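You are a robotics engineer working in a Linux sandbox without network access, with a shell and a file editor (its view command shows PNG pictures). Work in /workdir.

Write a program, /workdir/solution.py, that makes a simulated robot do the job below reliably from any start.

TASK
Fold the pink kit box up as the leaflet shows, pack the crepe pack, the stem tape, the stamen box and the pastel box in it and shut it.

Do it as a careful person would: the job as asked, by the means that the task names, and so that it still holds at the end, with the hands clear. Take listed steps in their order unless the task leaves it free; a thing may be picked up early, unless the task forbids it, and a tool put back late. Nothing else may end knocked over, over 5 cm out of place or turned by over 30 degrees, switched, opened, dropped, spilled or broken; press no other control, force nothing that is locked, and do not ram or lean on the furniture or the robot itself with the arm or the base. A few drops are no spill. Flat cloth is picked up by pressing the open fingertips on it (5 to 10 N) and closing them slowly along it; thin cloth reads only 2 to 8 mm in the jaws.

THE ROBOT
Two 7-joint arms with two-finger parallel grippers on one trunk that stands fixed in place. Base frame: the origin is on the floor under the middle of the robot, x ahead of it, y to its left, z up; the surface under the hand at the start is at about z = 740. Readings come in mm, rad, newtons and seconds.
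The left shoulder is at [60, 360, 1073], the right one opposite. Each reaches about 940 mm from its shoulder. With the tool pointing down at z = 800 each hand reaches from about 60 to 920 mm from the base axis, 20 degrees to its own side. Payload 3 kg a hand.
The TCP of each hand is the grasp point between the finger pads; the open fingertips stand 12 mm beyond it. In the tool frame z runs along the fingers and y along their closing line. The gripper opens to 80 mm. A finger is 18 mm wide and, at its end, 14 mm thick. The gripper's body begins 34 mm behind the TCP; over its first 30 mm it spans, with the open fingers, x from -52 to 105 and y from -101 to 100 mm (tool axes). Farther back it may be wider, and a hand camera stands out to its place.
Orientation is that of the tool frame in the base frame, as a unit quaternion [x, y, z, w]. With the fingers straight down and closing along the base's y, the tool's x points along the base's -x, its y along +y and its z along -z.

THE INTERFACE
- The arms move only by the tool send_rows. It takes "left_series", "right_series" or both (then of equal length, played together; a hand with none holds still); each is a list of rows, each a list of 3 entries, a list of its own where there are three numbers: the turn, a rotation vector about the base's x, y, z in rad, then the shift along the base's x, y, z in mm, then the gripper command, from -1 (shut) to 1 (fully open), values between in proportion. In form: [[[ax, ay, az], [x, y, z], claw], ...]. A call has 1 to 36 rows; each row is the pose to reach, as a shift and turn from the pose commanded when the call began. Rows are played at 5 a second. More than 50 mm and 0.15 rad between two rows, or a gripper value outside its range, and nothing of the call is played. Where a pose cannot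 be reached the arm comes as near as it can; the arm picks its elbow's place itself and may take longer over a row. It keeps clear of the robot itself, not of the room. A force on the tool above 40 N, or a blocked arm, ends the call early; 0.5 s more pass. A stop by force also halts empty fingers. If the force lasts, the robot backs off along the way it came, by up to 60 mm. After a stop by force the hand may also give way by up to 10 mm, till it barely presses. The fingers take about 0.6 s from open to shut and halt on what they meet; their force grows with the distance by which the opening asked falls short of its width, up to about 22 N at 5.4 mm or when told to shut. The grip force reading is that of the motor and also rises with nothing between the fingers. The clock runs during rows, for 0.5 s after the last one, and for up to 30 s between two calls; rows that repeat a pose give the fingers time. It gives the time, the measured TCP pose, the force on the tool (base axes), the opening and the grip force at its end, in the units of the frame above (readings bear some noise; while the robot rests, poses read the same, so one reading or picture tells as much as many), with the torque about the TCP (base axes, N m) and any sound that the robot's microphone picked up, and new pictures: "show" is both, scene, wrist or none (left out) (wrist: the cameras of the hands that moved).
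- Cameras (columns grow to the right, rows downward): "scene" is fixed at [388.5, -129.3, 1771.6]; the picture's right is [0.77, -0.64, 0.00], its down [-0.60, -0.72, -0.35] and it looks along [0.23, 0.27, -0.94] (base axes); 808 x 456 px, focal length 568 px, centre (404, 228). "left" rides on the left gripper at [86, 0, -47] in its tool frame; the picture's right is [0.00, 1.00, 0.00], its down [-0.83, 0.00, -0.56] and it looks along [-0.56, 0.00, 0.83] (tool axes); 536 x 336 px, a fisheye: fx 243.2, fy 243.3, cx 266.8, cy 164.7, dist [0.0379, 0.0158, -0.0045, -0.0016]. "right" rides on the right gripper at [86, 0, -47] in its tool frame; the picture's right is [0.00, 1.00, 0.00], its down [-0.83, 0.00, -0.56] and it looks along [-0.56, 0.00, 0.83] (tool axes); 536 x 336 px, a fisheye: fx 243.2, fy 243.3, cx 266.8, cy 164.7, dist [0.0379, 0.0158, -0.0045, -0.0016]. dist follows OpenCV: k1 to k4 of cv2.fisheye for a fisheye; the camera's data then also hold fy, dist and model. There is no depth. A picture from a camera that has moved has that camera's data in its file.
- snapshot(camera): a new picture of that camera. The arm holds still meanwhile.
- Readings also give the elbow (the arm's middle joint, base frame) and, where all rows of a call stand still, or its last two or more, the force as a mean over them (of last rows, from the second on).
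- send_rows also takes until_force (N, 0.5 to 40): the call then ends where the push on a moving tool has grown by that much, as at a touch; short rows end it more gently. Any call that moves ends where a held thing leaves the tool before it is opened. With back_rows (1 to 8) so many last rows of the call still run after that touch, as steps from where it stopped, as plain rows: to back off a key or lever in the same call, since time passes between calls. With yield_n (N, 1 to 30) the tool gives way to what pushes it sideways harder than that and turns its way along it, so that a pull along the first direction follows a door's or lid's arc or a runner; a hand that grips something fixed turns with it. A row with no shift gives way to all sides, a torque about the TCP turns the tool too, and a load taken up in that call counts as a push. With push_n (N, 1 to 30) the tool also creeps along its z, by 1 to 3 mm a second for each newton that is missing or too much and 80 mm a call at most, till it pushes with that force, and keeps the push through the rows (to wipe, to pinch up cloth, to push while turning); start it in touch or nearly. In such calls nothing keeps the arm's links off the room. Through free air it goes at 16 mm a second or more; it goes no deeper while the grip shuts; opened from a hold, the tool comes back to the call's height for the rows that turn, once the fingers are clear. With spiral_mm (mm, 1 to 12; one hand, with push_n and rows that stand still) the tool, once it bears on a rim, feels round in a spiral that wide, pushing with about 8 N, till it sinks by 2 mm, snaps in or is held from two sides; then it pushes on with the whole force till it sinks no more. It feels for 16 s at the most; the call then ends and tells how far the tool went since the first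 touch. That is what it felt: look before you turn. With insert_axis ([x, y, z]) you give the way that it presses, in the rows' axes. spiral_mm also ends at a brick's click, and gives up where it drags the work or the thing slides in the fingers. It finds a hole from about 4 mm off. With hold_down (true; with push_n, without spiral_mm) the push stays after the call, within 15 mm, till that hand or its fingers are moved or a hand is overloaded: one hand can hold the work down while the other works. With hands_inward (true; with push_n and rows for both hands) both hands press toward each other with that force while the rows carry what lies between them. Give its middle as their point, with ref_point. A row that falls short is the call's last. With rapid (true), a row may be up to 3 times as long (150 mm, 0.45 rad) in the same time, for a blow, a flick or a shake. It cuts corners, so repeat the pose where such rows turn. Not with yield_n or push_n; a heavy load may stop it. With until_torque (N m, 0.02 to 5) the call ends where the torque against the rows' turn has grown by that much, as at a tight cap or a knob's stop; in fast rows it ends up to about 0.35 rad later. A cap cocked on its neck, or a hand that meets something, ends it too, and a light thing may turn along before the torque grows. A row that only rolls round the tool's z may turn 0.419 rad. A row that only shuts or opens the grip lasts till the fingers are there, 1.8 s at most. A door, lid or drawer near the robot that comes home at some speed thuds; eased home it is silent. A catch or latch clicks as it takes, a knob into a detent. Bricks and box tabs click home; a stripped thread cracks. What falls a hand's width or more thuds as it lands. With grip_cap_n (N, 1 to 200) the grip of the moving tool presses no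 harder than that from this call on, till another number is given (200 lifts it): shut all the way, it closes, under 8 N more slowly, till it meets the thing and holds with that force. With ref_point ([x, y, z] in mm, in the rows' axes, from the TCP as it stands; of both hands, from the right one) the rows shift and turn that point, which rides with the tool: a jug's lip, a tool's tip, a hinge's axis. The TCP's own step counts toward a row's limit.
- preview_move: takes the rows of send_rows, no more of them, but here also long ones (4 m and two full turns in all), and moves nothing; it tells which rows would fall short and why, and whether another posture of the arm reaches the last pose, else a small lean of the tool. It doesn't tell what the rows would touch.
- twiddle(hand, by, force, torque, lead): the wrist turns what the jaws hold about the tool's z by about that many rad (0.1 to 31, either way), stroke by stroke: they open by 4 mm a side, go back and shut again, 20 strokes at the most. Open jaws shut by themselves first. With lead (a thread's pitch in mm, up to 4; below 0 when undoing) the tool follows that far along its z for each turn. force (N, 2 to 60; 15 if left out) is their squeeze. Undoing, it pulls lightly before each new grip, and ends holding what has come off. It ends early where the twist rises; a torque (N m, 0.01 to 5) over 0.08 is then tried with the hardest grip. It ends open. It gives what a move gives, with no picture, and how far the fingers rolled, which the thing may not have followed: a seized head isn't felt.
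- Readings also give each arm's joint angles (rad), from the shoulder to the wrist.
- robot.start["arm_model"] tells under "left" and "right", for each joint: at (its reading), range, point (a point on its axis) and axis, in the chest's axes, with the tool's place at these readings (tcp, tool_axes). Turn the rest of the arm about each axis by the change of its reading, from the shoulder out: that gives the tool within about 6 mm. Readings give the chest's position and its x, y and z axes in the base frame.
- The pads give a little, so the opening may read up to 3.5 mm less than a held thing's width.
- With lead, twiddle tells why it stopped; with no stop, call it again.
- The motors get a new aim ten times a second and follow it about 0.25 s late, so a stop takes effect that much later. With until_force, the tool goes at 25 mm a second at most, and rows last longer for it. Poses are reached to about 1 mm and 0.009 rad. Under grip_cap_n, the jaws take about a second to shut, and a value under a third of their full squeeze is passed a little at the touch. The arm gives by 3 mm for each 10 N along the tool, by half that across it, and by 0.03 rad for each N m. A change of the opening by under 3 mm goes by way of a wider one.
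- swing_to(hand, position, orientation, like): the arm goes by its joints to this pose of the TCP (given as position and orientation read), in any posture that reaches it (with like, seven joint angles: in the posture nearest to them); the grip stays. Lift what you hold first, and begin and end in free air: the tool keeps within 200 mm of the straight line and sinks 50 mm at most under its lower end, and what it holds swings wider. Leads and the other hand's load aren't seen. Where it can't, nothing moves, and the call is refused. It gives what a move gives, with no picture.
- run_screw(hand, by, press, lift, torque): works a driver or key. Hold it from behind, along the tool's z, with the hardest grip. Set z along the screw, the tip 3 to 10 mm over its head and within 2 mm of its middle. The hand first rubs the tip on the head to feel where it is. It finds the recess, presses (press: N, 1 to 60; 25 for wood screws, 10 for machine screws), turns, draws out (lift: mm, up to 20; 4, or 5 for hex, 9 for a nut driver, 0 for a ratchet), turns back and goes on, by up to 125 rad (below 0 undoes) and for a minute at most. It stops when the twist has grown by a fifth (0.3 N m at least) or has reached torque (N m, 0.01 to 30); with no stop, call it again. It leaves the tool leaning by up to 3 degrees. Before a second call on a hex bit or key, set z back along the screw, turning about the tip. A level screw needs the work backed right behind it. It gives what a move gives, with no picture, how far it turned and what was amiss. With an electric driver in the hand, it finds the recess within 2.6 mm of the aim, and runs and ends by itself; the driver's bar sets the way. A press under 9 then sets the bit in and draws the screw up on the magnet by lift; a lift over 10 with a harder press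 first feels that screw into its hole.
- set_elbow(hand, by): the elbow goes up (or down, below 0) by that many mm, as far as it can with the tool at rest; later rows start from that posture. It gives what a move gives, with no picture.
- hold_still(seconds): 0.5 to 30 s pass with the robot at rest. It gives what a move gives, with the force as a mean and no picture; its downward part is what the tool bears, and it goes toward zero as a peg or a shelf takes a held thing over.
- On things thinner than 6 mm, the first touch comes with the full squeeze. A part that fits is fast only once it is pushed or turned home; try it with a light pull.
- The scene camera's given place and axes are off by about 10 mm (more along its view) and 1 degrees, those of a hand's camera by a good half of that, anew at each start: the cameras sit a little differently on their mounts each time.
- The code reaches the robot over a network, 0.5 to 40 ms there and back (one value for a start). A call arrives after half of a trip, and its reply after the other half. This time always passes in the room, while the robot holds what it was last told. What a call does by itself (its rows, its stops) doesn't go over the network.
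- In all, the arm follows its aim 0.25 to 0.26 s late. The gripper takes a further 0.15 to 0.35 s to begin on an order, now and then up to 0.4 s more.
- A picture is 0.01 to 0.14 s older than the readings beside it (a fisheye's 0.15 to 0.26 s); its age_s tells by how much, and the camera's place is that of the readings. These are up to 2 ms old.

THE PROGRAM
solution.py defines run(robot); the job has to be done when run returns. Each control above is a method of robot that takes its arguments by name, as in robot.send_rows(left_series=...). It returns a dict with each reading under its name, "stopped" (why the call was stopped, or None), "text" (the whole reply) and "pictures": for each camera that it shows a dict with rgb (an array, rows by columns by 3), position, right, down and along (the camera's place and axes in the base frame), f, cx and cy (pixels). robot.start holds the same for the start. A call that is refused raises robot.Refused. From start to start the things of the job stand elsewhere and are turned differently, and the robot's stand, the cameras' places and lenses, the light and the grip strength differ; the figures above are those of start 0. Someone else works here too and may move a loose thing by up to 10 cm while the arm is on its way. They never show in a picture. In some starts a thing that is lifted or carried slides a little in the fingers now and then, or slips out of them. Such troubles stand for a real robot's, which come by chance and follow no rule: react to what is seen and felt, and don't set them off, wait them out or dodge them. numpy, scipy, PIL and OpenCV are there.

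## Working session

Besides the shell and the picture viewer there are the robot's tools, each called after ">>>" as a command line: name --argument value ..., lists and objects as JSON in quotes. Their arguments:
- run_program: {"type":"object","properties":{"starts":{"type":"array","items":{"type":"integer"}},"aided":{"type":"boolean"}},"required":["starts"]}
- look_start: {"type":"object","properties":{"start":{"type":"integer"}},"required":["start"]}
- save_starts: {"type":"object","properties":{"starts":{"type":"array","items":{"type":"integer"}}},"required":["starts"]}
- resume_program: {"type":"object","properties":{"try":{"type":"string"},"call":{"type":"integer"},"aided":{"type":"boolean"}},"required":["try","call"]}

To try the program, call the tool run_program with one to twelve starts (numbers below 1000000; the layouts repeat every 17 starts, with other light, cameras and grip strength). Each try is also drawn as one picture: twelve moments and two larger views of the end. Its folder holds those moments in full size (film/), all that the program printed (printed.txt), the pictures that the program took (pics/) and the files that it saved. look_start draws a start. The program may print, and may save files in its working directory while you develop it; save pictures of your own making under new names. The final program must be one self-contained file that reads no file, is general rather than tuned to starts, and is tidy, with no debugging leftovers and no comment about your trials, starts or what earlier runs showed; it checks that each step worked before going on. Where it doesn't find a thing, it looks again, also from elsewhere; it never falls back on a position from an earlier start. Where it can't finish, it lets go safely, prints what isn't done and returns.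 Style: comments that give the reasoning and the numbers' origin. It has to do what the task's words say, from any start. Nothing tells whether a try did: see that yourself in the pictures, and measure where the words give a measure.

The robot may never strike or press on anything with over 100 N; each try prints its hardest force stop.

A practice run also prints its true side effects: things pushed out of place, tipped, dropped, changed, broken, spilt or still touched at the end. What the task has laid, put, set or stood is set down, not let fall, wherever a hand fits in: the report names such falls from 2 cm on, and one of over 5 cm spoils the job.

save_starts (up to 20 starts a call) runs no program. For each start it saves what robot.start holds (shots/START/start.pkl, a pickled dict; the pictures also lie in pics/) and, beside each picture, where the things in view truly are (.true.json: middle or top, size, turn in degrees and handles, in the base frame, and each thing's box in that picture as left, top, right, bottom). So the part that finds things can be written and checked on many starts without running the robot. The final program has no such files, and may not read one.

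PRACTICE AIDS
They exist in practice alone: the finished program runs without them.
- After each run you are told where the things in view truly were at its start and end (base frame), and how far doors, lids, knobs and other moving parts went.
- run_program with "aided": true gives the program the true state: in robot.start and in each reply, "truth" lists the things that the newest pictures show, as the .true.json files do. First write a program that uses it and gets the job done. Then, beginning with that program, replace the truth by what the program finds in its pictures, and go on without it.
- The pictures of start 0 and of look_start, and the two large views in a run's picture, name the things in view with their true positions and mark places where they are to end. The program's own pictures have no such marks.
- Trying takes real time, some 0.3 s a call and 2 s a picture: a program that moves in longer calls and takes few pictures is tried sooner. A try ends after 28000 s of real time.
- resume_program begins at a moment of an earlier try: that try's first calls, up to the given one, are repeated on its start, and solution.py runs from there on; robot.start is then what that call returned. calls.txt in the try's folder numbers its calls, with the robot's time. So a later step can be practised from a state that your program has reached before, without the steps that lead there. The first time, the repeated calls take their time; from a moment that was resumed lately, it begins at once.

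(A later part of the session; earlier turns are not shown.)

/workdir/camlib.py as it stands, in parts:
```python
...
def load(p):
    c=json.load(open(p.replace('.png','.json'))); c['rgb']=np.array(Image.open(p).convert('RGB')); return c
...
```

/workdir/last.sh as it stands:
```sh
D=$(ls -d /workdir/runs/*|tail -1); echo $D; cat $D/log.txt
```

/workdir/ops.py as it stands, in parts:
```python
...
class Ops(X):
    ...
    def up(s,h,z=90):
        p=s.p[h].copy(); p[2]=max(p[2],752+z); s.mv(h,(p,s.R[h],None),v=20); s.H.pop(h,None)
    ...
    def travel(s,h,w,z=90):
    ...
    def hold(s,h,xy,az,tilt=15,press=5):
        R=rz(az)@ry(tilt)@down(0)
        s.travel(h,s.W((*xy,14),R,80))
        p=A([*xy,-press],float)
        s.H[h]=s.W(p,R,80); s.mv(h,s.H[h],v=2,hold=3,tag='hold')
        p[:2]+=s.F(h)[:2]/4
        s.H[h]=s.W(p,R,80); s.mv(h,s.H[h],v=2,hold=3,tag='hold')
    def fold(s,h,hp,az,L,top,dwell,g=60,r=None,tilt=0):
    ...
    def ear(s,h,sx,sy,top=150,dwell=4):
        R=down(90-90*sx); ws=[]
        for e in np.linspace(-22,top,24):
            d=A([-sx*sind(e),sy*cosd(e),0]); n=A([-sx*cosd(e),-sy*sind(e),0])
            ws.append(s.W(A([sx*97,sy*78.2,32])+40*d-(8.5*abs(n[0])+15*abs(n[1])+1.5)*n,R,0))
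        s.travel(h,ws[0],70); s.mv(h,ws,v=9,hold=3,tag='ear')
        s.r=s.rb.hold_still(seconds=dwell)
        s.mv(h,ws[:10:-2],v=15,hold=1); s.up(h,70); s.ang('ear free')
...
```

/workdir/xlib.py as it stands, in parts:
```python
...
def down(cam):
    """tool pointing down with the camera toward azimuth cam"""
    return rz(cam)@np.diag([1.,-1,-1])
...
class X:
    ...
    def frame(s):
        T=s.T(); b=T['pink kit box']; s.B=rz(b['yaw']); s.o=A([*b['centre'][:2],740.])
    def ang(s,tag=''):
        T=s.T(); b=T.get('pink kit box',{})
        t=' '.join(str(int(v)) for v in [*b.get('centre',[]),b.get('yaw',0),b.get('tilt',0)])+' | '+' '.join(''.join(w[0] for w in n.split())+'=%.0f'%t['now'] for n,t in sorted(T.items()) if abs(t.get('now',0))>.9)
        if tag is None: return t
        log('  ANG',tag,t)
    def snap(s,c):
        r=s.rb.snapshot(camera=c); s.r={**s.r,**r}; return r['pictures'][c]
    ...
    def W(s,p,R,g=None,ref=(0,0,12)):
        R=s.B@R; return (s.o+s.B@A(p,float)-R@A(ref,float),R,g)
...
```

>>> run_program --starts '[10]' --aided true

```text
start 10: the program ran to its end; ended at 82 s after 38 calls; force stops 0; side effects: none; picture: runs/013_start10/film.png
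truly, at the start (base frame, mm): pink kit box middle [544.0, 242.0, 741.0], turned 15.0 degrees; crepe pack middle [454.0, -173.0, 748.0], turned 82.0 degrees; pink kit box inside top [543.0, 244.0, 743.0], turned 15.0 degrees; stem tape middle [639.0, -7.0, 748.0], turned 92.0 degrees; stamen box middle [697.0, -186.0, 748.0], turned -143.0 degrees; pastel box middle [818.0, -116.0, 748.0], turned 144.0 degrees; pink kit box left back ear middle [403.0, 316.0, 741.0], turned to 0.0 degrees (shut 90.0, open 0.0); pink kit box left side middle [430.0, 212.0, 741.0], turned to 0.0 degrees (shut 90.0, open 0.0); pink kit box back wall middle [516.0, 346.0, 741.0], turned to -0.0 degrees (shut 90.0, open 0.0); pink kit box left lid wing middle [386.0, 420.0, 741.0], turned to 0.0 degrees (shut 90.0, open 0.0); pink kit box left front ear middle [458.0, 108.0, 741.0], turned to -0.0 degrees (shut 90.0, open 0.0); pink kit box lid middle [490.0, 444.0, 741.0], turned to 0.0 degrees (shut 90.0, open 0.0); pink kit box front wall middle [571.0, 138.0, 741.0], turned to -0.0 degrees (shut 90.0, open 0.0); pink kit box right back ear middle [630.0, 375.0, 741.0], turned to 0.0 degrees (shut 90.0, open 0.0); pink kit box right side middle [657.0, 272.0, 741.0], turned to 0.0 degrees (shut 90.0, open 0.0); pink kit box wall top middle [578.0, 110.0, 741.0], turned to -0.0 degrees (shut 90.0, open 0.0)
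truly, at the end (base frame, mm): pink kit box middle [525.0, 243.0, 742.0], turned 91.0 degrees; crepe pack middle [454.0, -173.0, 748.0], turned 82.0 degrees; pink kit box inside top [523.0, 243.0, 743.0], turned 91.0 degrees; stem tape middle [639.0, -7.0, 748.0], turned 92.0 degrees; stamen box middle [697.0, -186.0, 748.0], turned -143.0 degrees; pastel box middle [818.0, -116.0, 748.0], turned 144.0 degrees; pink kit box left side middle [527.0, 126.0, 742.0], turned to -0.0 degrees (shut 90.0, open 0.0); pink kit box right side middle [524.0, 360.0, 741.0], turned to -0.0 degrees (shut 90.0, open 0.0); pink kit box right back ear middle [417.0, 358.0, 742.0], turned to 0.1 degrees (shut 90.0, open 0.0); pink kit box left front ear middle [634.0, 127.0, 742.0], turned to 0.1 degrees (shut 90.0, open 0.0); pink kit box front wall middle [632.0, 244.0, 742.0], turned to 0.0 degrees (shut 90.0, open 0.0); pink kit box back wall middle [418.0, 241.0, 742.0], turned to 0.0 degrees (shut 90.0, open 0.0); pink kit box left back ear middle [420.0, 124.0, 742.0], turned to 0.3 degrees (shut 90.0, open 0.0); pink kit box wall top middle [661.0, 245.0, 742.0], turned to 0.3 degrees (shut 90.0, open 0.0); pink kit box right front ear middle [631.0, 361.0, 742.0], turned to 0.1 degrees (shut 90.0, open 0.0); pink kit box right lid wing middle [311.0, 347.0, 742.0], turned to 0.2 degrees (shut 90.0, open 0.0)
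truly, parts that move: pink kit box left back ear turns from 90 (shut) to 0 (open) degrees: 0 at the start, 0 to 0.3 on the way, 0.3 at the end; pink kit box left side turns from 90 (shut) to 0 (open) degrees: 0 at the start, 0 to 0.1 on the way, -0 at the end; pink kit box back wall turns from 90 (shut) to 0 (open) degrees: -0 at the start, -0 to -0 on the way, 0 at the end; pink kit box left lid wing turns from 90 (shut) to 0 (open) degrees: 0 at the start, 0 to 0 on the way, 0 at the end; pink kit box left front ear turns from 90 (shut) to 0 (open) degrees: -0 at the start, -0 to 0.1 on the way, 0.1 at the end; pink kit box lid turns from 90 (shut) to 0 (open) degrees: 0 at the start, 0 to 0 on the way, -0 at the end; pink kit box front wall turns from 90 (shut) to 0 (open) degrees: -0 at the start, -0 to 0.1 on the way, 0 at the end; pink kit box right back ear turns from 90 (shut) to 0 (open) degrees: 0 at the start, 0 to 0.2 on the way, 0.1 at the end
```

```bash
cd /workdir; sh last.sh
```

```text
/workdir/runs/013_start10
-70 [-0.0,-69.6,3.2] [-3.1,2.8,11.6]
-72 [-0.1,-70.8,3.3] [-3.5,3.3,14.0]
-78 [0.8,-77.9,0.9] [-0.9,0.9,5.5]
-76 [0.6,-76.6,1.1] [0.6,-0.5,7.2]
-74 [0.7,-74.6,1.4] [-1.1,-0.7,6.5]
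(0, 60) L [15.6,-13.5,8.9] F [-1.5,-4.9,13.0] g 80.1 541 289 741 15 0 | 
(-60, 0) L [-40.6,5.5,8.8] F [4.6,-2.7,10.8] g 79.5 501 295 741 12 0 | 
(0, -60) L [-56.2,-48.5,7.9] F [0.1,6.0,15.4] g 79.8 503 247 741 12 0 | 
(60, 0) L [-0.3,-67.0,6.3] F [-3.9,0.1,7.9] g 79.7 539 242 741 15 0 | 
rot 20 L [-0.6,-68.5,8.6] F [0.4,0.5,13.9] g 80.0 528 236 741 26 0 | 
rot 20 L [-3.1,-70.4,8.8] F [-0.6,0.5,12.7] g 80.1 526 235 741 28 0 | 
rot -20 L [-0.8,-69.1,8.7] F [1.9,0.1,10.8] g 79.9 527 235 741 27 0 | 
two L [83.4,109.8,5.4] F [-0.3,1.7,6.8] g 40.0 R [-67.4,-90.2,5.3] F [-2.3,-1.3,7.7] g 39.8 527 236 741 26 0 | 
turn 1.5 4 L [18.7,136.5,5.5] F [3.9,0.0,8.2] g 39.6 R [-13.0,-110.3,5.4] F [-3.1,1.4,8.4] g 39.3 530 239 741 46 0 | 
two L [83.2,109.3,5.2] F [-4.5,0.9,15.2] g 40.0 R [-66.4,-88.9,5.4] F [-1.4,-0.0,10.6] g 39.7 530 239 741 46 0 | 
turn -1.5 4 L [21.1,136.5,5.5] F [5.9,-1.8,16.0] g 39.0 R [-12.7,-109.9,5.1] F [-3.5,1.3,10.7] g 39.7 529 242 741 69 0 | 
two L [82.6,108.8,5.0] F [-1.5,0.3,7.2] g 40.1 R [-66.7,-89.3,5.3] F [-2.9,-0.3,7.8] g 39.6 528 242 741 70 0 | 
turn 1.5 8 L [19.4,136.3,5.5] F [4.5,-1.3,9.0] g 39.4 R [-13.5,-111.1,5.5] F [-2.6,0.9,7.1] g 39.5 525 243 741 91 0 | 
```

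```bash
cd /workdir; ls; cat xlib.py
```

```text
camlib.py
e1.py
e2.py
e3.py
last.sh
mont.py
ops.py
pics
runs
shots
solution.py
start0
v
xlib.py
import numpy as np, json
from scipy.spatial.transform import Rotation as Rot
A=np.array
def unit(v): v=A(v,float); return v/np.linalg.norm(v)
def rx(d): return Rot.from_euler('x',d,degrees=True).as_matrix()
def ry(d): return Rot.from_euler('y',d,degrees=True).as_matrix()
def rz(d): return Rot.from_euler('z',d,degrees=True).as_matrix()
def down(cam):
    """tool pointing down with the camera toward azimuth cam"""
    return rz(cam)@np.diag([1.,-1,-1])
def sind(d): return np.sin(np.radians(d))
def cosd(d): return np.cos(np.radians(d))
LOG=open('log.txt','w')
def log(*a):
    print(*[str(np.round(x,1).tolist()).replace(' ','') if isinstance(x,(np.ndarray,float)) else x for x in a],file=LOG,flush=True)
class X:
    def __init__(s,robot):
        s.rb=robot; s.r=robot.start; s.p={}; s.R={}; s.g={}; s.n=0
        for h in ('left','right'):
            s.sync(h); s.g[h]=float(np.clip(s.r[h+'_opening'],0,80))
        s.B=np.eye(3); s.o=np.zeros(3)
    def sync(s,h):
        s.p[h]=A(s.r[h+'_position']); s.R[h]=Rot.from_quat(s.r[h+'_orientation']).as_matrix()
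    def T(s): return {t['name'].replace('pink kit box ',''):t for t in s.r.get('truth',[])}
    def frame(s):
        T=s.T(); b=T['pink kit box']; s.B=rz(b['yaw']); s.o=A([*b['centre'][:2],740.])
    def ang(s,tag=''):
        T=s.T(); b=T.get('pink kit box',{})
        t=' '.join(str(int(v)) for v in [*b.get('centre',[]),b.get('yaw',0),b.get('tilt',0)])+' | '+' '.join(''.join(w[0] for w in n.split())+'=%.0f'%t['now'] for n,t in sorted(T.items()) if abs(t.get('now',0))>.9)
        if tag is None: return t
        log('  ANG',tag,t)
    def snap(s,c):
        r=s.rb.snapshot(camera=c); s.r={**s.r,**r}; return r['pictures'][c]
    def tip(s,h,ref=(0,0,12)):
        R=Rot.from_quat(s.r[h+'_orientation']).as_matrix()
        return s.B.T@(A(s.r[h+'_position'])+R@A(ref)-s.o)
    def F(s,h): return s.B.T@A(s.r.get(h+'_mean force',s.r[h+'_contact_force']))
    def W(s,p,R,g=None,ref=(0,0,12)):
        R=s.B@R; return (s.o+s.B@A(p,float)-R@A(ref,float),R,g)
    def go(s,left=None,right=None,v=30,hold=0,tag='',**kw):
        paths={h:(w if isinstance(w,list) else [w]) for h,w in (('left',left),('right',right)) if w is not None}
        cur={h:(s.p[h],s.R[h],s.g[h]) for h in paths}; rows={h:[] for h in paths}
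        for i in range(max(map(len,paths.values()))):
            n=1; seg={}
            for h in paths:
                p,R,g=paths[h][min(i,len(paths[h])-1)]; g=cur[h][2] if g is None else g
                rv=Rot.from_matrix(R@cur[h][1].T).as_rotvec(); seg[h]=(p,rv,g)
                n=max(n,int(np.ceil(np.linalg.norm(p-cur[h][0])/v)),int(np.ceil(np.linalg.norm(rv)/min(.14,v/100))))
            for h in paths:
                p,rv,g=seg[h]; c=cur[h]
                rows[h]+=[(c[0]+(p-c[0])*k/n,Rot.from_rotvec(rv*k/n).as_matrix()@c[1],c[2]+(g-c[2])*k/n) for k in range(1,n+1)]
                cur[h]=rows[h][-1]
        for h in rows: rows[h]+=[rows[h][-1]]*hold
        N=len(rows[h])
        for a in range(0,N,36):
            arg={h+'_series':[[Rot.from_matrix(R@s.R[h].T).as_rotvec().tolist(),(p-s.p[h]).tolist(),float(np.clip(g/40-1,-1,1))] for p,R,g in rows[h][a:a+36]] for h in rows}
            s.r=s.rb.send_rows(**arg,**kw); s.n+=1
            for h in rows: s.p[h],s.R[h],s.g[h]=rows[h][a:a+36][-1]
            if s.r['stopped'] or 'push_n' in kw or 'out of reach' in s.r['text']:
                for h in rows: s.sync(h)
            if s.r['stopped']: break
        extra=[l for l in s.r['text'].split('\n') if not l.startswith(('left_','right_','time','chest','left joints','right joints','truth','stops so'))]
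        if tag or extra: log(tag,*[x for h in rows for x in (h[0].upper(),s.tip(h),'F',s.F(h),'g',s.r[h+'_opening'])],s.ang(None),*[e.replace("the force on the tool passed its limit at","").replace("(the readings are from after the stop); the commanded pose is now the measured one","")[:200] for e in extra])
        return s.r
```

```bash
cd /workdir; cat ops.py; echo -------; cat e2.py; echo -------; cat e3.py; cat last.sh; cat mont.py; cat camlib.py
```

```text
SIDE=(-8.5,0,12)
def other(h): return 'left' if h=='right' else 'right'
class Ops(X):
    H={}
    def mv(s,h,w,**kw):
        o=other(h); a={h:w}
        r=s.go(**a,**kw)
        return r
    def up(s,h,z=90):
        p=s.p[h].copy(); p[2]=max(p[2],752+z); s.mv(h,(p,s.R[h],None),v=20); s.H.pop(h,None)
    def away(s,h):
        s.up(h); sg=1 if h=='left' else -1
        s.mv(h,(A([480,sg*330+130,930.]),s.R[h],None))
    def travel(s,h,w,z=90):
        s.up(h,z); p=w[0].copy(); p[2]=max(p[2],752+z)
        # turn the way the wrist allows
        def az(R): return np.degrees(np.arctan2(R[1,0],R[0,0]))
        lo={'left':-56,'right':80}[h]
        a0=(az(s.R[h])-lo)%360; a1=(az(w[1])-lo)%360
        ws=[]
        if abs(a1-a0)>120: ws=[((s.p[h]+p)/2,down((a0+a1)/2+lo),w[2])]
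        s.mv(h,ws+[(p,w[1],w[2]),w],hold=1)
    def hold(s,h,xy,az,tilt=15,press=5):
        R=rz(az)@ry(tilt)@down(0)
        s.travel(h,s.W((*xy,14),R,80))
        p=A([*xy,-press],float)
        s.H[h]=s.W(p,R,80); s.mv(h,s.H[h],v=2,hold=3,tag='hold')
        p[:2]+=s.F(h)[:2]/4
        s.H[h]=s.W(p,R,80); s.mv(h,s.H[h],v=2,hold=3,tag='hold')
    def fold(s,h,hp,az,L,top,dwell,g=60,r=None,tilt=0):
        u=rz(az)@A([1.,0,0]); R=rz(az)@ry(tilt)@down(0); hp=A([*hp,0.]); r=r or L-11
        P=lambda d,z: s.W(hp+u*d+A([0,0,z]),R,g,SIDE)
        s.travel(h,P(L+3,9))
        s.mv(h,P(L+3,-1.5),v=1.5,hold=1)
        d=L-4
        for i in range(4):
            s.mv(h,P(d,-1.5),v=.7,hold=3,tag='push')
            F=s.F(h); f=F@u-.4*F[2]
            if f>10: break
            d-=(12-f)/3
        a0=0
        for a1 in (8,20,35):
            s.mv(h,[P(d*cosd(a),d*sind(a)) for a in np.linspace(a0,a1,4)],v=2.5,hold=3,tag=str(a1)); a0=a1
        z=(L-4)*sind(30)
        s.mv(h,[P(L+5,(L-4)*sind(30)),P(L+5,2.5)],v=6,hold=2,tag='rest')
        a0=10; dz=L*sind(a0)-2.5
        def Q(a):
            if a<=90:
                q=L-np.interp(a,[35,60],[3,0]); return P(q*cosd(a)+1.5*sind(a),min(max(2.5,q*sind(a)-dz),r+1.5))
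            return P(r*cosd(a)+1.5*sind(a),1.5+r*sind(a)-1.5*cosd(a))
        s.mv(h,Q(a0),v=1.5,hold=3,tag='again')
        s.mv(h,[Q(a) for a in np.linspace(a0,top,int((top-a0)/6)+1)],v=7,hold=3,tag='top')
        if dwell: s.r=s.rb.hold_still(seconds=dwell)
        s.mv(h,[Q(a) for a in np.linspace(top,90,6)]+[P(L*.8+5,r+1.5)],v=12,hold=2,tag='free')
    def ear(s,h,sx,sy,top=150,dwell=4):
        R=down(90-90*sx); ws=[]
        for e in np.linspace(-22,top,24):
            d=A([-sx*sind(e),sy*cosd(e),0]); n=A([-sx*cosd(e),-sy*sind(e),0])
            ws.append(s.W(A([sx*97,sy*78.2,32])+40*d-(8.5*abs(n[0])+15*abs(n[1])+1.5)*n,R,0))
        s.travel(h,ws[0],70); s.mv(h,ws,v=9,hold=3,tag='ear')
        s.r=s.rb.hold_still(seconds=dwell)
        s.mv(h,ws[:10:-2],v=15,hold=1); s.up(h,70); s.ang('ear free')
    def drag(s,h,xy,yaw):
        B=rz(yaw); o=A([*xy,740.]); T=B@s.B.T
        s.H[h]=(o+T@(s.p[h]-s.o),T@s.R[h],None); s.mv(h,s.H[h],v=6,hold=3,tag='drag'); s.frame()
-------
def run(robot):
    x=Ops(robot); x.frame(); W=x.W
    x.hold('left',(0,0),120,tilt=0,press=3); x.snap('left'); x.drag('left',(540,290),15); x.drag('left',(540,290),45)
    for xy in [(520,400),(520,250),(520,250),(520,250)]:
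        x.drag('left',xy,70 if xy[1]>300 else 95)
    x.up('left'); x.travel('left',W((170,10,70),down(0),60)); x.frame()
    x.hold('right',(-55,0),180)
    x.fold('left',(91.5,0),0,51.5,142,10); x.snap('scene')
    x.up('right'); x.travel('right',W((-170,0,70),down(180),60)); x.frame()
    x.hold('left',(55,0),0)
    x.fold('right',(-91.5,0),180,51.5,142,10); x.snap('right'); x.frame()
    x.ear('right',-1,1); x.ear('right',-1,-1); x.snap('scene')
    x.up('left'); x.travel('left',W((150,0,90),down(0),0)); x.frame(); x.snap('left')
    x.hold('right',(-45,215),180)
    x.ear('left',1,1); x.ear('left',1,-1); x.snap('scene');x.frame()
    x.fold('left',(0,-136),-90,52,110,2,g=30,tilt=-12); x.snap('scene'); x.snap('left'); x.ang()
-------
def run(robot):
    x=Ops(robot); x.frame(); W=x.W
    x.travel('left',W((0,0,32),down(90),80)); x.snap('left')
    R=rz(90)@ry(-40)@down(0)
    x.travel('left',W((0,-70,9),R,80,SIDE),30)
    for y in (-70,-72,-78,-76,-74):
        x.mv('left',W((0,y,7),R,80,SIDE),v=3,hold=2)
        x.mv('left',W((0,y,-1.5),R,80,SIDE),v=1.5,hold=3); log(y,x.tip('left',SIDE),x.F('left'))
    for d in ((0,60),(-60,0),(0,-60),(60,0)):
        x.mv('left',(x.p['left']+[*d,0],x.R['left'],None),v=4,tag=f'{d}')
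    for a in (20,20,-20):
        x.mv('left',(x.p['left'],rz(a)@x.R['left'],None),v=4,tag=f'rot {a}')
    x.frame(); x.up('left')
    c=x.o
    def two(a,z): return dict(left=(c+rz(a)@A([0,140,12+z]),rz(100+a)@ry(15)@down(0),40),right=(c+rz(a)@A([0,-115,12+z]),rz(260+a)@ry(15)@down(0),40))
    for z,v in ((1.5,4),(-1.5,4),(1.5,8)):
        x.go(**two(-10,30)); x.go(**two(-10,10),hold=1); x.go(**two(-10,z),v=2,hold=3,tag='two')
        ws=[two(a,z) for a in np.linspace(-10,20,4)]
        x.go(left=[w['left'] for w in ws],right=[w['right'] for w in ws],v=v,hold=2,tag=f'turn {z} {v}')
        x.go(**two(20,30))
D=$(ls -d /workdir/runs/*|tail -1); echo $D; cat $D/log.txt
import sys
from PIL import Image
# usage: mont.py out cols scale rot files...
out,cols,sc,rot=sys.argv[1],int(sys.argv[2]),float(sys.argv[3]),int(sys.argv[4])
ims=[Image.open(f).convert('RGB').rotate(rot,expand=True) for f in sys.argv[5:]]
ims=[m.resize((int(m.width*sc),int(m.height*sc)),Image.LANCZOS) for m in ims]
w=max(m.width for m in ims);h=max(m.height for m in ims)
W=Image.new('RGB',(w*cols,h*((len(ims)+cols-1)//cols)))
for i,m in enumerate(ims): W.paste(m,(w*(i%cols),h*(i//cols)))
W.save(out)
import json, numpy as np, cv2
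from PIL import Image
def load(p):
    c=json.load(open(p.replace('.png','.json'))); c['rgb']=np.array(Image.open(p).convert('RGB')); return c
def project(c,P):
    P=np.asarray(P,float); d=P-np.array(c['position'])
    x,y,z=d@np.array(c['right']),d@np.array(c['down']),d@np.array(c['along'])
    if c.get('model')=='fisheye':
        r=np.hypot(x,y)+1e-9; t=np.arctan2(r,z); k=c['dist']
        td=t*(1+k[0]*t**2+k[1]*t**4+k[2]*t**6+k[3]*t**8)
        return np.stack([c['cx']+c['f']*td*x/r,c['cy']+c['fy']*td*y/r],-1)
    return np.stack([c['cx']+c['f']*x/z,c['cy']+c['f']*y/z],-1)
def rect(c,cx,cy,yaw,xs,ys,z):
    X,Y=np.meshgrid(xs,ys); a=np.radians(yaw)
    P=np.stack([cx+X*np.cos(a)-Y*np.sin(a),cy+X*np.sin(a)+Y*np.cos(a),X*0+z],-1)
    uv=project(c,P).astype(np.float32)
    return cv2.remap(c['rgb'],uv[...,0],uv[...,1],cv2.INTER_CUBIC)
```

```bash
cd /workdir; ls v runs runs/* | head -100; cat shots/1/*.true.json 2>/dev/null | head -50; ls shots/1 shots/1/pics; nproc; free -g; python -c "import mujoco" 
```

```text
runs:
002_start12
003_start12
004_start1
005_start1
006_start1
007_start1
008_start1
009_start10
010_start10
011_start10
012_start10
013_start10

runs/002_start12:
pics

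runs/003_start12:
calls.txt
film
film.png
pics
printed.txt
solution.py

runs/004_start1:
calls.txt
film
film.png
log.txt
pics
printed.txt
solution.py

runs/005_start1:
calls.txt
film
film.png
log.txt
pics
printed.txt
solution.py

runs/006_start1:
calls.txt
film
film.png
log.txt
pics
printed.txt
solution.py

runs/007_start1:
calls.txt
film
film.png
log.txt
pics
printed.txt
solution.py

runs/008_start1:
calls.txt
film
film.png
log.txt
pics
printed.txt
solution.py

runs/009_start10:
calls.txt
film
film.png
log.txt
pics
printed.txt
solution.py

runs/010_start10:
calls.txt
film
film.png
log.txt
pics
printed.txt
solution.py

runs/011_start10:
calls.txt
film
film.png
log.txt
pics
printed.txt
solution.py

runs/012_start10:
calls.txt
film
shots/1:
pics
start.pkl

shots/1/pics:
000_left.json
000_left.png
000_left.true.json
000_right.json
000_right.png
000_right.true.json
000_scene.json
000_scene.png
000_scene.true.json
2
               total        used        free      shared  buff/cache   available
Mem:               3           0           3           0           0           3
Swap:              0           0           0
```

View /workdir/start0/pics/000_scene.png

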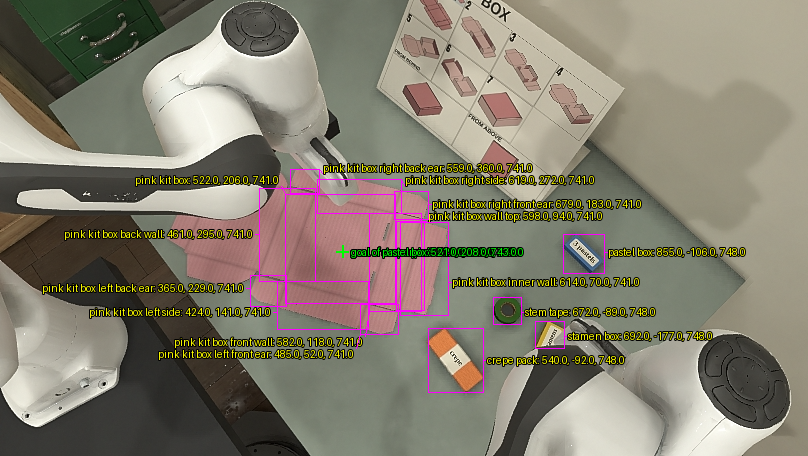

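```bash
cd /workdir; ls v; cat > e2.py <<'EOF'
def run(robot):
    x=Ops(robot); x.frame(); W=x.W
    x.travel('left',W((170,10,70),down(0),60))
    x.hold('right',(-55,0),180)
    x.fold('left',(91.5,0),0,51.5,142,10); x.snap('scene')
    x.up('right'); x.travel('right',W((-170,0,70),down(180),60)); x.frame()
    x.hold('left',(55,0),0)
    x.fold('right',(-91.5,0),180,51.5,142,10); x.snap('right'); x.frame()
    x.ear('right',-1,1); x.ear('right',-1,-1); x.snap('scene')
    x.up('left'); x.travel('left',W((150,0,90),down(0),0)); x.frame(); x.snap('left')
    x.hold('right',(-45,215),180)
    x.ear('left',1,1); x.ear('left',1,-1); x.snap('scene');x.frame()
    x.fold('left',(0,-136),-90,52,110,2,g=30,tilt=-12); x.snap('scene'); x.snap('left'); x.ang()
EOF
cat xlib.py ops.py e2.py > solution.py
```

```text
a.png
all0.png
all1.png
all2.png
b.png
```

>>> run_program --starts '[1]' --aided true

```text
start 1: the program crashed; ended at 107 s after 46 calls; force stops 0; side effects: kit box is still touched; picture: runs/014_start1/film.png
truly, at the start (base frame, mm): pink kit box middle [512.0, 208.0, 741.0], turned 108.0 degrees; crepe pack middle [611.0, 34.0, 748.0], turned 13.0 degrees; pink kit box inside top [510.0, 208.0, 743.0], turned 108.0 degrees; stem tape middle [722.0, -107.0, 748.0], turned 178.0 degrees; stamen box middle [781.0, 42.0, 748.0], turned 78.0 degrees; pastel box middle [565.0, -74.0, 748.0], turned 124.0 degrees; pink kit box right side middle [476.0, 320.0, 741.0], turned to 0.0 degrees (shut 90.0, open 0.0); pink kit box right front ear middle [578.0, 353.0, 741.0], turned to -0.0 degrees (shut 90.0, open 0.0); pink kit box right back ear middle [374.0, 286.0, 741.0], turned to 0.0 degrees (shut 90.0, open 0.0); pink kit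 box front wall middle [614.0, 241.0, 741.0], turned to -0.0 degrees (shut 90.0, open 0.0); pink kit box back wall middle [410.0, 175.0, 741.0], turned to -0.0 degrees (shut 90.0, open 0.0); pink kit box wall top middle [642.0, 250.0, 741.0], turned to -0.0 degrees (shut 90.0, open 0.0); pink kit box inner wall middle [669.0, 259.0, 741.0], turned to -0.0 degrees (shut 90.0, open 0.0); pink kit box left side middle [548.0, 97.0, 741.0], turned to -0.0 degrees (shut 90.0, open 0.0); pink kit box left back ear middle [447.0, 64.0, 741.0], turned to 0.0 degrees (shut 90.0, open 0.0); pink kit box right lid wing middle [277.0, 244.0, 741.0], turned to 0.0 degrees (shut 90.0, open 0.0)
truly, at the end (base frame, mm): pink kit box middle [513.0, 208.0, 741.0], turned 108.0 degrees; crepe pack middle [611.0, 34.0, 748.0], turned 13.0 degrees; pink kit box inside top [511.0, 207.0, 743.0], turned 108.0 degrees; stem tape middle [722.0, -107.0, 748.0], turned 178.0 degrees; stamen box middle [781.0, 42.0, 748.0], turned 78.0 degrees; pastel box middle [565.0, -74.0, 748.0], turned 124.0 degrees; pink kit box left side middle [543.0, 113.0, 766.0], turned to 72.0 degrees (shut 90.0, open 0.0); pink kit box right side middle [476.0, 319.0, 742.0], turned to 1.1 degrees (shut 90.0, open 0.0); pink kit box left back ear middle [442.0, 80.0, 766.0], turned to 0.1 degrees (shut 90.0, open 0.0); pink kit box front wall middle [615.0, 241.0, 742.0], turned to 0.0 degrees (shut 90.0, open 0.0); pink kit box back wall middle [411.0, 175.0, 741.0], turned to 0.1 degrees (shut 90.0, open 0.0); pink kit box right back ear middle [375.0, 286.0, 742.0], turned to 0.0 degrees (shut 90.0, open 0.0); pink kit box right front ear middle [579.0, 352.0, 742.0], turned to -0.0 degrees (shut 90.0,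 open 0.0); pink kit box left front ear middle [646.0, 147.0, 766.0], turned to -0.0 degrees (shut 90.0, open 0.0); pink kit box wall top middle [642.0, 250.0, 742.0], turned to -0.0 degrees (shut 90.0, open 0.0); pink kit box inner wall middle [669.0, 259.0, 742.0], turned to -0.0 degrees (shut 90.0, open 0.0)
truly, parts that move: pink kit box right side turns from 90 (shut) to 0 (open) degrees: 0 at the start, 0 to 14.5 on the way, 1.1 at the end; pink kit box right front ear turns from 90 (shut) to 0 (open) degrees: -0 at the start, -0 to -0 on the way, -0 at the end; pink kit box right back ear turns from 90 (shut) to 0 (open) degrees: 0 at the start, 0 to 0 on the way, 0 at the end; pink kit box front wall turns from 90 (shut) to 0 (open) degrees: -0 at the start, -0 to -0 on the way, 0 at the end; pink kit box back wall turns from 90 (shut) to 0 (open) degrees: -0 at the start, -0 to 0.1 on the way, 0.1 at the end; pink kit box wall top turns from 90 (shut) to 0 (open) degrees: -0 at the start, -0 to -0 on the way, -0 at the end; pink kit box inner wall turns from 90 (shut) to 0 (open) degrees: -0 at the start, -0 to -0 on the way, -0 at the end; pink kit box left side turns from 90 (shut) to 0 (open) degrees: -0 at the start, -0 to 122.3 on the way, 72 at the end
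Traceback (most recent call last):
  File "solution.py", line 138, in run
    x.ear('right',-1,1); x.ear('right',-1,-1); x.snap('scene')
    ~~~~~^^^^^^^^^^^^^^
  File "solution.py", line 124, in ear
    s.travel(h,ws[0],70); s.mv(h,ws,v=9,hold=3,tag='ear')
                          ~~~~^^^^^^^^^^^^^^^^^^^^^^^^^^^
  File "solution.py", line 71, in mv
    r=s.go(**a,**kw)
  File "solution.py", line 57, in go
    s.r=s.rb.send_rows(**arg,**kw); s.n+=1
        ~~~~~~~~~~~~~~^^^^^^^^^^^^
Refused: row 1 steps farther than a row can; nothing moved
```

```bash
cd /workdir; sh last.sh
```

```text
/workdir/runs/014_start1
hold R [-55.4,-0.3,5.2] F [-2.1,6.9,21.6] g 80.0 512 208 741 108 0 | 
hold R [-55.3,-0.3,5.2] F [-0.5,1.7,18.2] g 80.0 512 208 741 108 0 | 
push L [151.1,0.0,0.2] F [10.8,0.6,6.5] g 60.2 512 208 741 108 0 | 
push L [150.6,-0.0,0.2] F [14.3,0.6,7.4] g 60.3 513 208 741 108 0 | 
8 L [148.7,0.7,5.6] F [12.4,-1.4,-0.7] g 60.3 513 206 741 108 0 | rs=6
20 L [147.0,1.6,15.3] F [10.6,-0.8,-0.8] g 60.3 513 206 741 108 0 | rs=14
35 L [137.4,0.3,27.0] F [0.0,0.2,0.0] g 60.3 513 206 741 108 0 | 
rest L [156.7,-1.4,3.1] F [-0.1,0.1,-0.1] g 60.3 513 206 741 108 0 | 
again L [148.9,0.1,2.7] F [3.3,0.1,0.4] g 60.3 513 206 741 108 0 | 
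top L [69.2,1.8,28.4] F [0.2,0.3,-0.1] g 60.3 513 206 741 108 0 | 
free L [147.9,1.2,40.5] F [0.1,0.2,-0.0] g 60.3 513 207 741 108 0 | 
hold L [55.3,-0.0,5.1] F [2.3,8.2,27.8] g 80.0 513 206 741 108 0 | rs=1
hold L [55.3,-0.1,5.1] F [0.5,2.4,26.5] g 80.0 513 206 741 108 0 | rs=1
push R [-150.9,-0.4,0.4] F [-6.6,0.3,5.4] g 60.2 513 206 741 108 0 | rs=1
push R [-150.8,-0.5,0.5] F [-11.4,0.6,5.8] g 60.2 513 206 741 108 0 | rs=1
push R [-150.7,-0.5,0.5] F [-13.3,2.5,6.8] g 60.2 513 207 741 108 0 | rs=1
8 R [-149.7,-0.2,3.8] F [-11.7,-0.9,-0.6] g 60.2 513 207 741 108 0 | ls=4 rs=1
20 R [-148.3,0.0,12.6] F [-12.2,-0.1,-1.5] g 60.2 513 207 741 108 0 | ls=14 rs=1
35 R [-143.4,-0.7,25.3] F [-13.5,-0.3,2.2] g 60.2 513 208 741 108 0 | ls=27 rs=1
rest R [-156.2,-0.3,2.5] F [-0.0,-0.0,0.0] g 60.2 513 208 741 108 0 | ls=8 rs=1
again R [-149.1,-0.1,2.3] F [-2.0,-0.1,0.1] g 60.2 513 208 741 108 0 | ls=8 rs=1
top R [-78.6,0.1,36.4] F [-3.9,0.1,2.4] g 60.2 513 208 741 108 0 | ls=122 rs=1 right hand out of reach, approached as far as the arm can: row 21 (row 21: the arm would meet the other arm; short by 4.0 mm and 0.0 rad)
free R [-78.1,0.2,36.6] F [-2.6,-1.3,1.0] g 60.2 513 208 741 108 0 | ls=122 rs=1 right hand out of reach, approached as far as the arm can: row 1 (row 1: the arm would meet the other arm; short by 6.0 mm and 0.0 rad)
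 R [-80.8,4.5,68.3] F [-0.4,0.8,-0.8] g 44.9 513 208 741 108 0 | ls=72 rs=1 right hand out of reach, approached as far as the arm can: row 1 (row 1: the arm would meet the other arm; short by 28.0 mm and 0.0 rad)
```

```bash
cd /workdir; python -c "import mujoco; print(mujoco.__version__)" 2>&1 | tail -1; python - <<'EOF'
import pickle,numpy as np,json,glob
s=pickle.load(open('shots/1/start.pkl','rb'))
print(s.keys())
print(json.dumps(s['arm_model']['left'])[:1500])
for i in range(17):
    s=pickle.load(open(f'shots/{i}/start.pkl','rb'))
    T={}
    for f in glob.glob(f'shots/{i}/pics/*.true.json'):
        d=json.load(open(f))
        for t in (d if isinstance(d,list) else d.get('things',[])): T[t['name']]=t
    print(i,s['chest position'],[(n.split()[0][:3],int(t['centre'][0]),int(t['centre'][1]),int(t['yaw'])) for n,t in T.items() if n in('pink kit box','crepe pack','stem tape','stamen box','pastel box')])
EOF
```

```text
3.10.0
dict_keys(['stopped', 'text', 'time', 'left_position', 'left_orientation', 'left_contact_force', 'left_wrist_torque', 'left_opening', 'left_finger_force', 'left_joint angles', 'left_elbow', 'right_position', 'right_orientation', 'right_contact_force', 'right_wrist_torque', 'right_opening', 'right_finger_force', 'right_joint angles', 'right_elbow', 'chest position', 'chest axes', 'pictures', 'arm_model'])
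{"at": [0.06964, -0.19967, 0.08081, 2.53335, 0.02217, 0.80739, 0.13369], "range": [[-2.86234, 2.86234], [-1.72788, 1.72788], [-2.86234, 2.86234], [0.10472, 3.03687], [-2.86234, 2.86234], [-0.57596, 3.12414], [-3.64774, 2.07694]], "point": [[60.0, 360.0, 0.0], [60.0, 360.0, 0.0], [-2.5, 364.4, 309.7], [77.4, 352.1, 326.0], [408.6, 305.7, 120.2], [408.6, 305.7, 120.2], [495.9, 294.0, 13.2]], "axis": [[0.0, 0.0, -1.0], [0.0697, 0.9976, 0.0], [0.1979, -0.0138, -0.9801], [0.1484, 0.9888, 0.016], [-0.7161, 0.0963, 0.6913], [0.1332, 0.9911, 0.0], [0.0, 0.0001, 1.0]], "slides": [false, false, false, false, false, false, false], "tcp": [495.9, 294.0, -86.8], "tool_axes": [[-1.0, -0.0001, 0.0], [-0.0001, 1.0, -0.0001], [0.0, -0.0001, -1.0]]}
0 [-0.2, -0.0, 1073.2] [('pin', 522, 206, 34), ('cre', 540, -92, -94), ('ste', 672, -89, 32), ('sta', 692, -177, 21), ('pas', 855, -106, -90)]
1 [-0.1, -0.1, 1072.9] [('pin', 512, 208, 108), ('cre', 611, 34, 13), ('ste', 722, -107, 178), ('sta', 781, 42, 78), ('pas', 565, -74, 124)]
2 [-0.0, -0.1, 1073.2] [('pin', 605, 191, 32), ('cre', 509, -184, 84), ('ste', 750, -182, 102), ('sta', 574, -74, 16), ('pas', 734, -47, 77)]
3 [-0.1, 0.0, 1073.1] [('pin', 687, 181, 6), ('cre', 700, -131, -78), ('ste', 498, -167, 178), ('sta', 808, -77, -85), ('pas', 575, -84, -96)]
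4 [0.1, 0.1, 1073.0] [('pin', 597, 272, 55), ('cre', 772, -125, 99), ('ste', 620, -99, 132), ('sta', 503, -174, -55), ('pas', 557, 10, 133)]
5 [-0.0, 0.1, 1073.1] [('pin', 624, 191, 9), ('cre', 627, -161, -179), ('ste', 781, -48, 124), ('sta', 673, -61, 94), ('pas', 518, -107, -112)]
6 [0.2, -0.0, 1072.9] [('pin', 660, 286, 8), ('cre', 773, 14, -178), ('ste', 570, -10, 61), ('sta', 502, 103, -13), ('pas', 677, -151, 74)]
7 [-0.0, -0.0, 1073.1] [('pin', 538, 250, -26), ('cre', 643, -19, 135), ('ste', 723, 88, -109), ('sta', 667, -120, 9), ('pas', 518, -100, 89)]
8 [-0.2, 0.1, 1072.9] [('pin', 544, 175, -27), ('cre', 517, -103, -61), ('ste', 838, -74, -56), ('sta', 632, -122, -158), ('pas', 729, -62, 132)]
9 [-0.1, 0.0, 1072.9] [('pin', 468, 125, -23), ('cre', 519, -144, -132), ('ste', 649, -61, -41), ('sta', 482, -302, 75), ('pas', 561, -292, 125)]
10 [-0.1, -0.0, 1073.2] [('pin', 544, 242, 15), ('cre', 454, -173, 82), ('ste', 639, -7, 92), ('sta', 697, -186, -143), ('pas', 818, -116, 144)]
11 [-0.0, 0.1, 1073.0] [('pin', 562, 185, 70), ('cre', 660, -62, -17), ('ste', 834, -37, -63), ('sta', 780, -143, 155), ('pas', 584, -219, -167)]
12 [-0.0, 0.2, 1073.0] [('pin', 561, 248, -22), ('cre', 508, -46, 114), ('ste', 532, -203, -114), ('sta', 643, -150, 165), ('pas', 616, -34, -134)]
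13 [0.1, 0.0, 1073.0] [('pin', 627, 278, 9), ('cre', 595, -22, 2), ('ste', 701, -58, 96), ('sta', 525, -120, 41), ('pas', 526, -219, -19)]
14 [0.0, -0.0, 1073.0] [('pin', 541, 114, 28), ('cre', 500, -160, -76), ('ste', 763, -128, -102), ('sta', 755, -261, -89), ('pas', 663, -347, 112)]
15 [-0.0, 0.0, 1073.1] [('pin', 586, 206, -8), ('cre', 646, -106, 146), ('ste', 779, 18, -113), ('sta', 701, -259, -170), ('pas', 540, -174, 106)]
16 [0.1, -0.1, 1072.8] [('pin', 613, 96, -29), ('cre', 535, -169, 14), ('ste', 573, -302, -145), ('sta', 685, -213, 40), ('pas', 812, -357, -34)]
```

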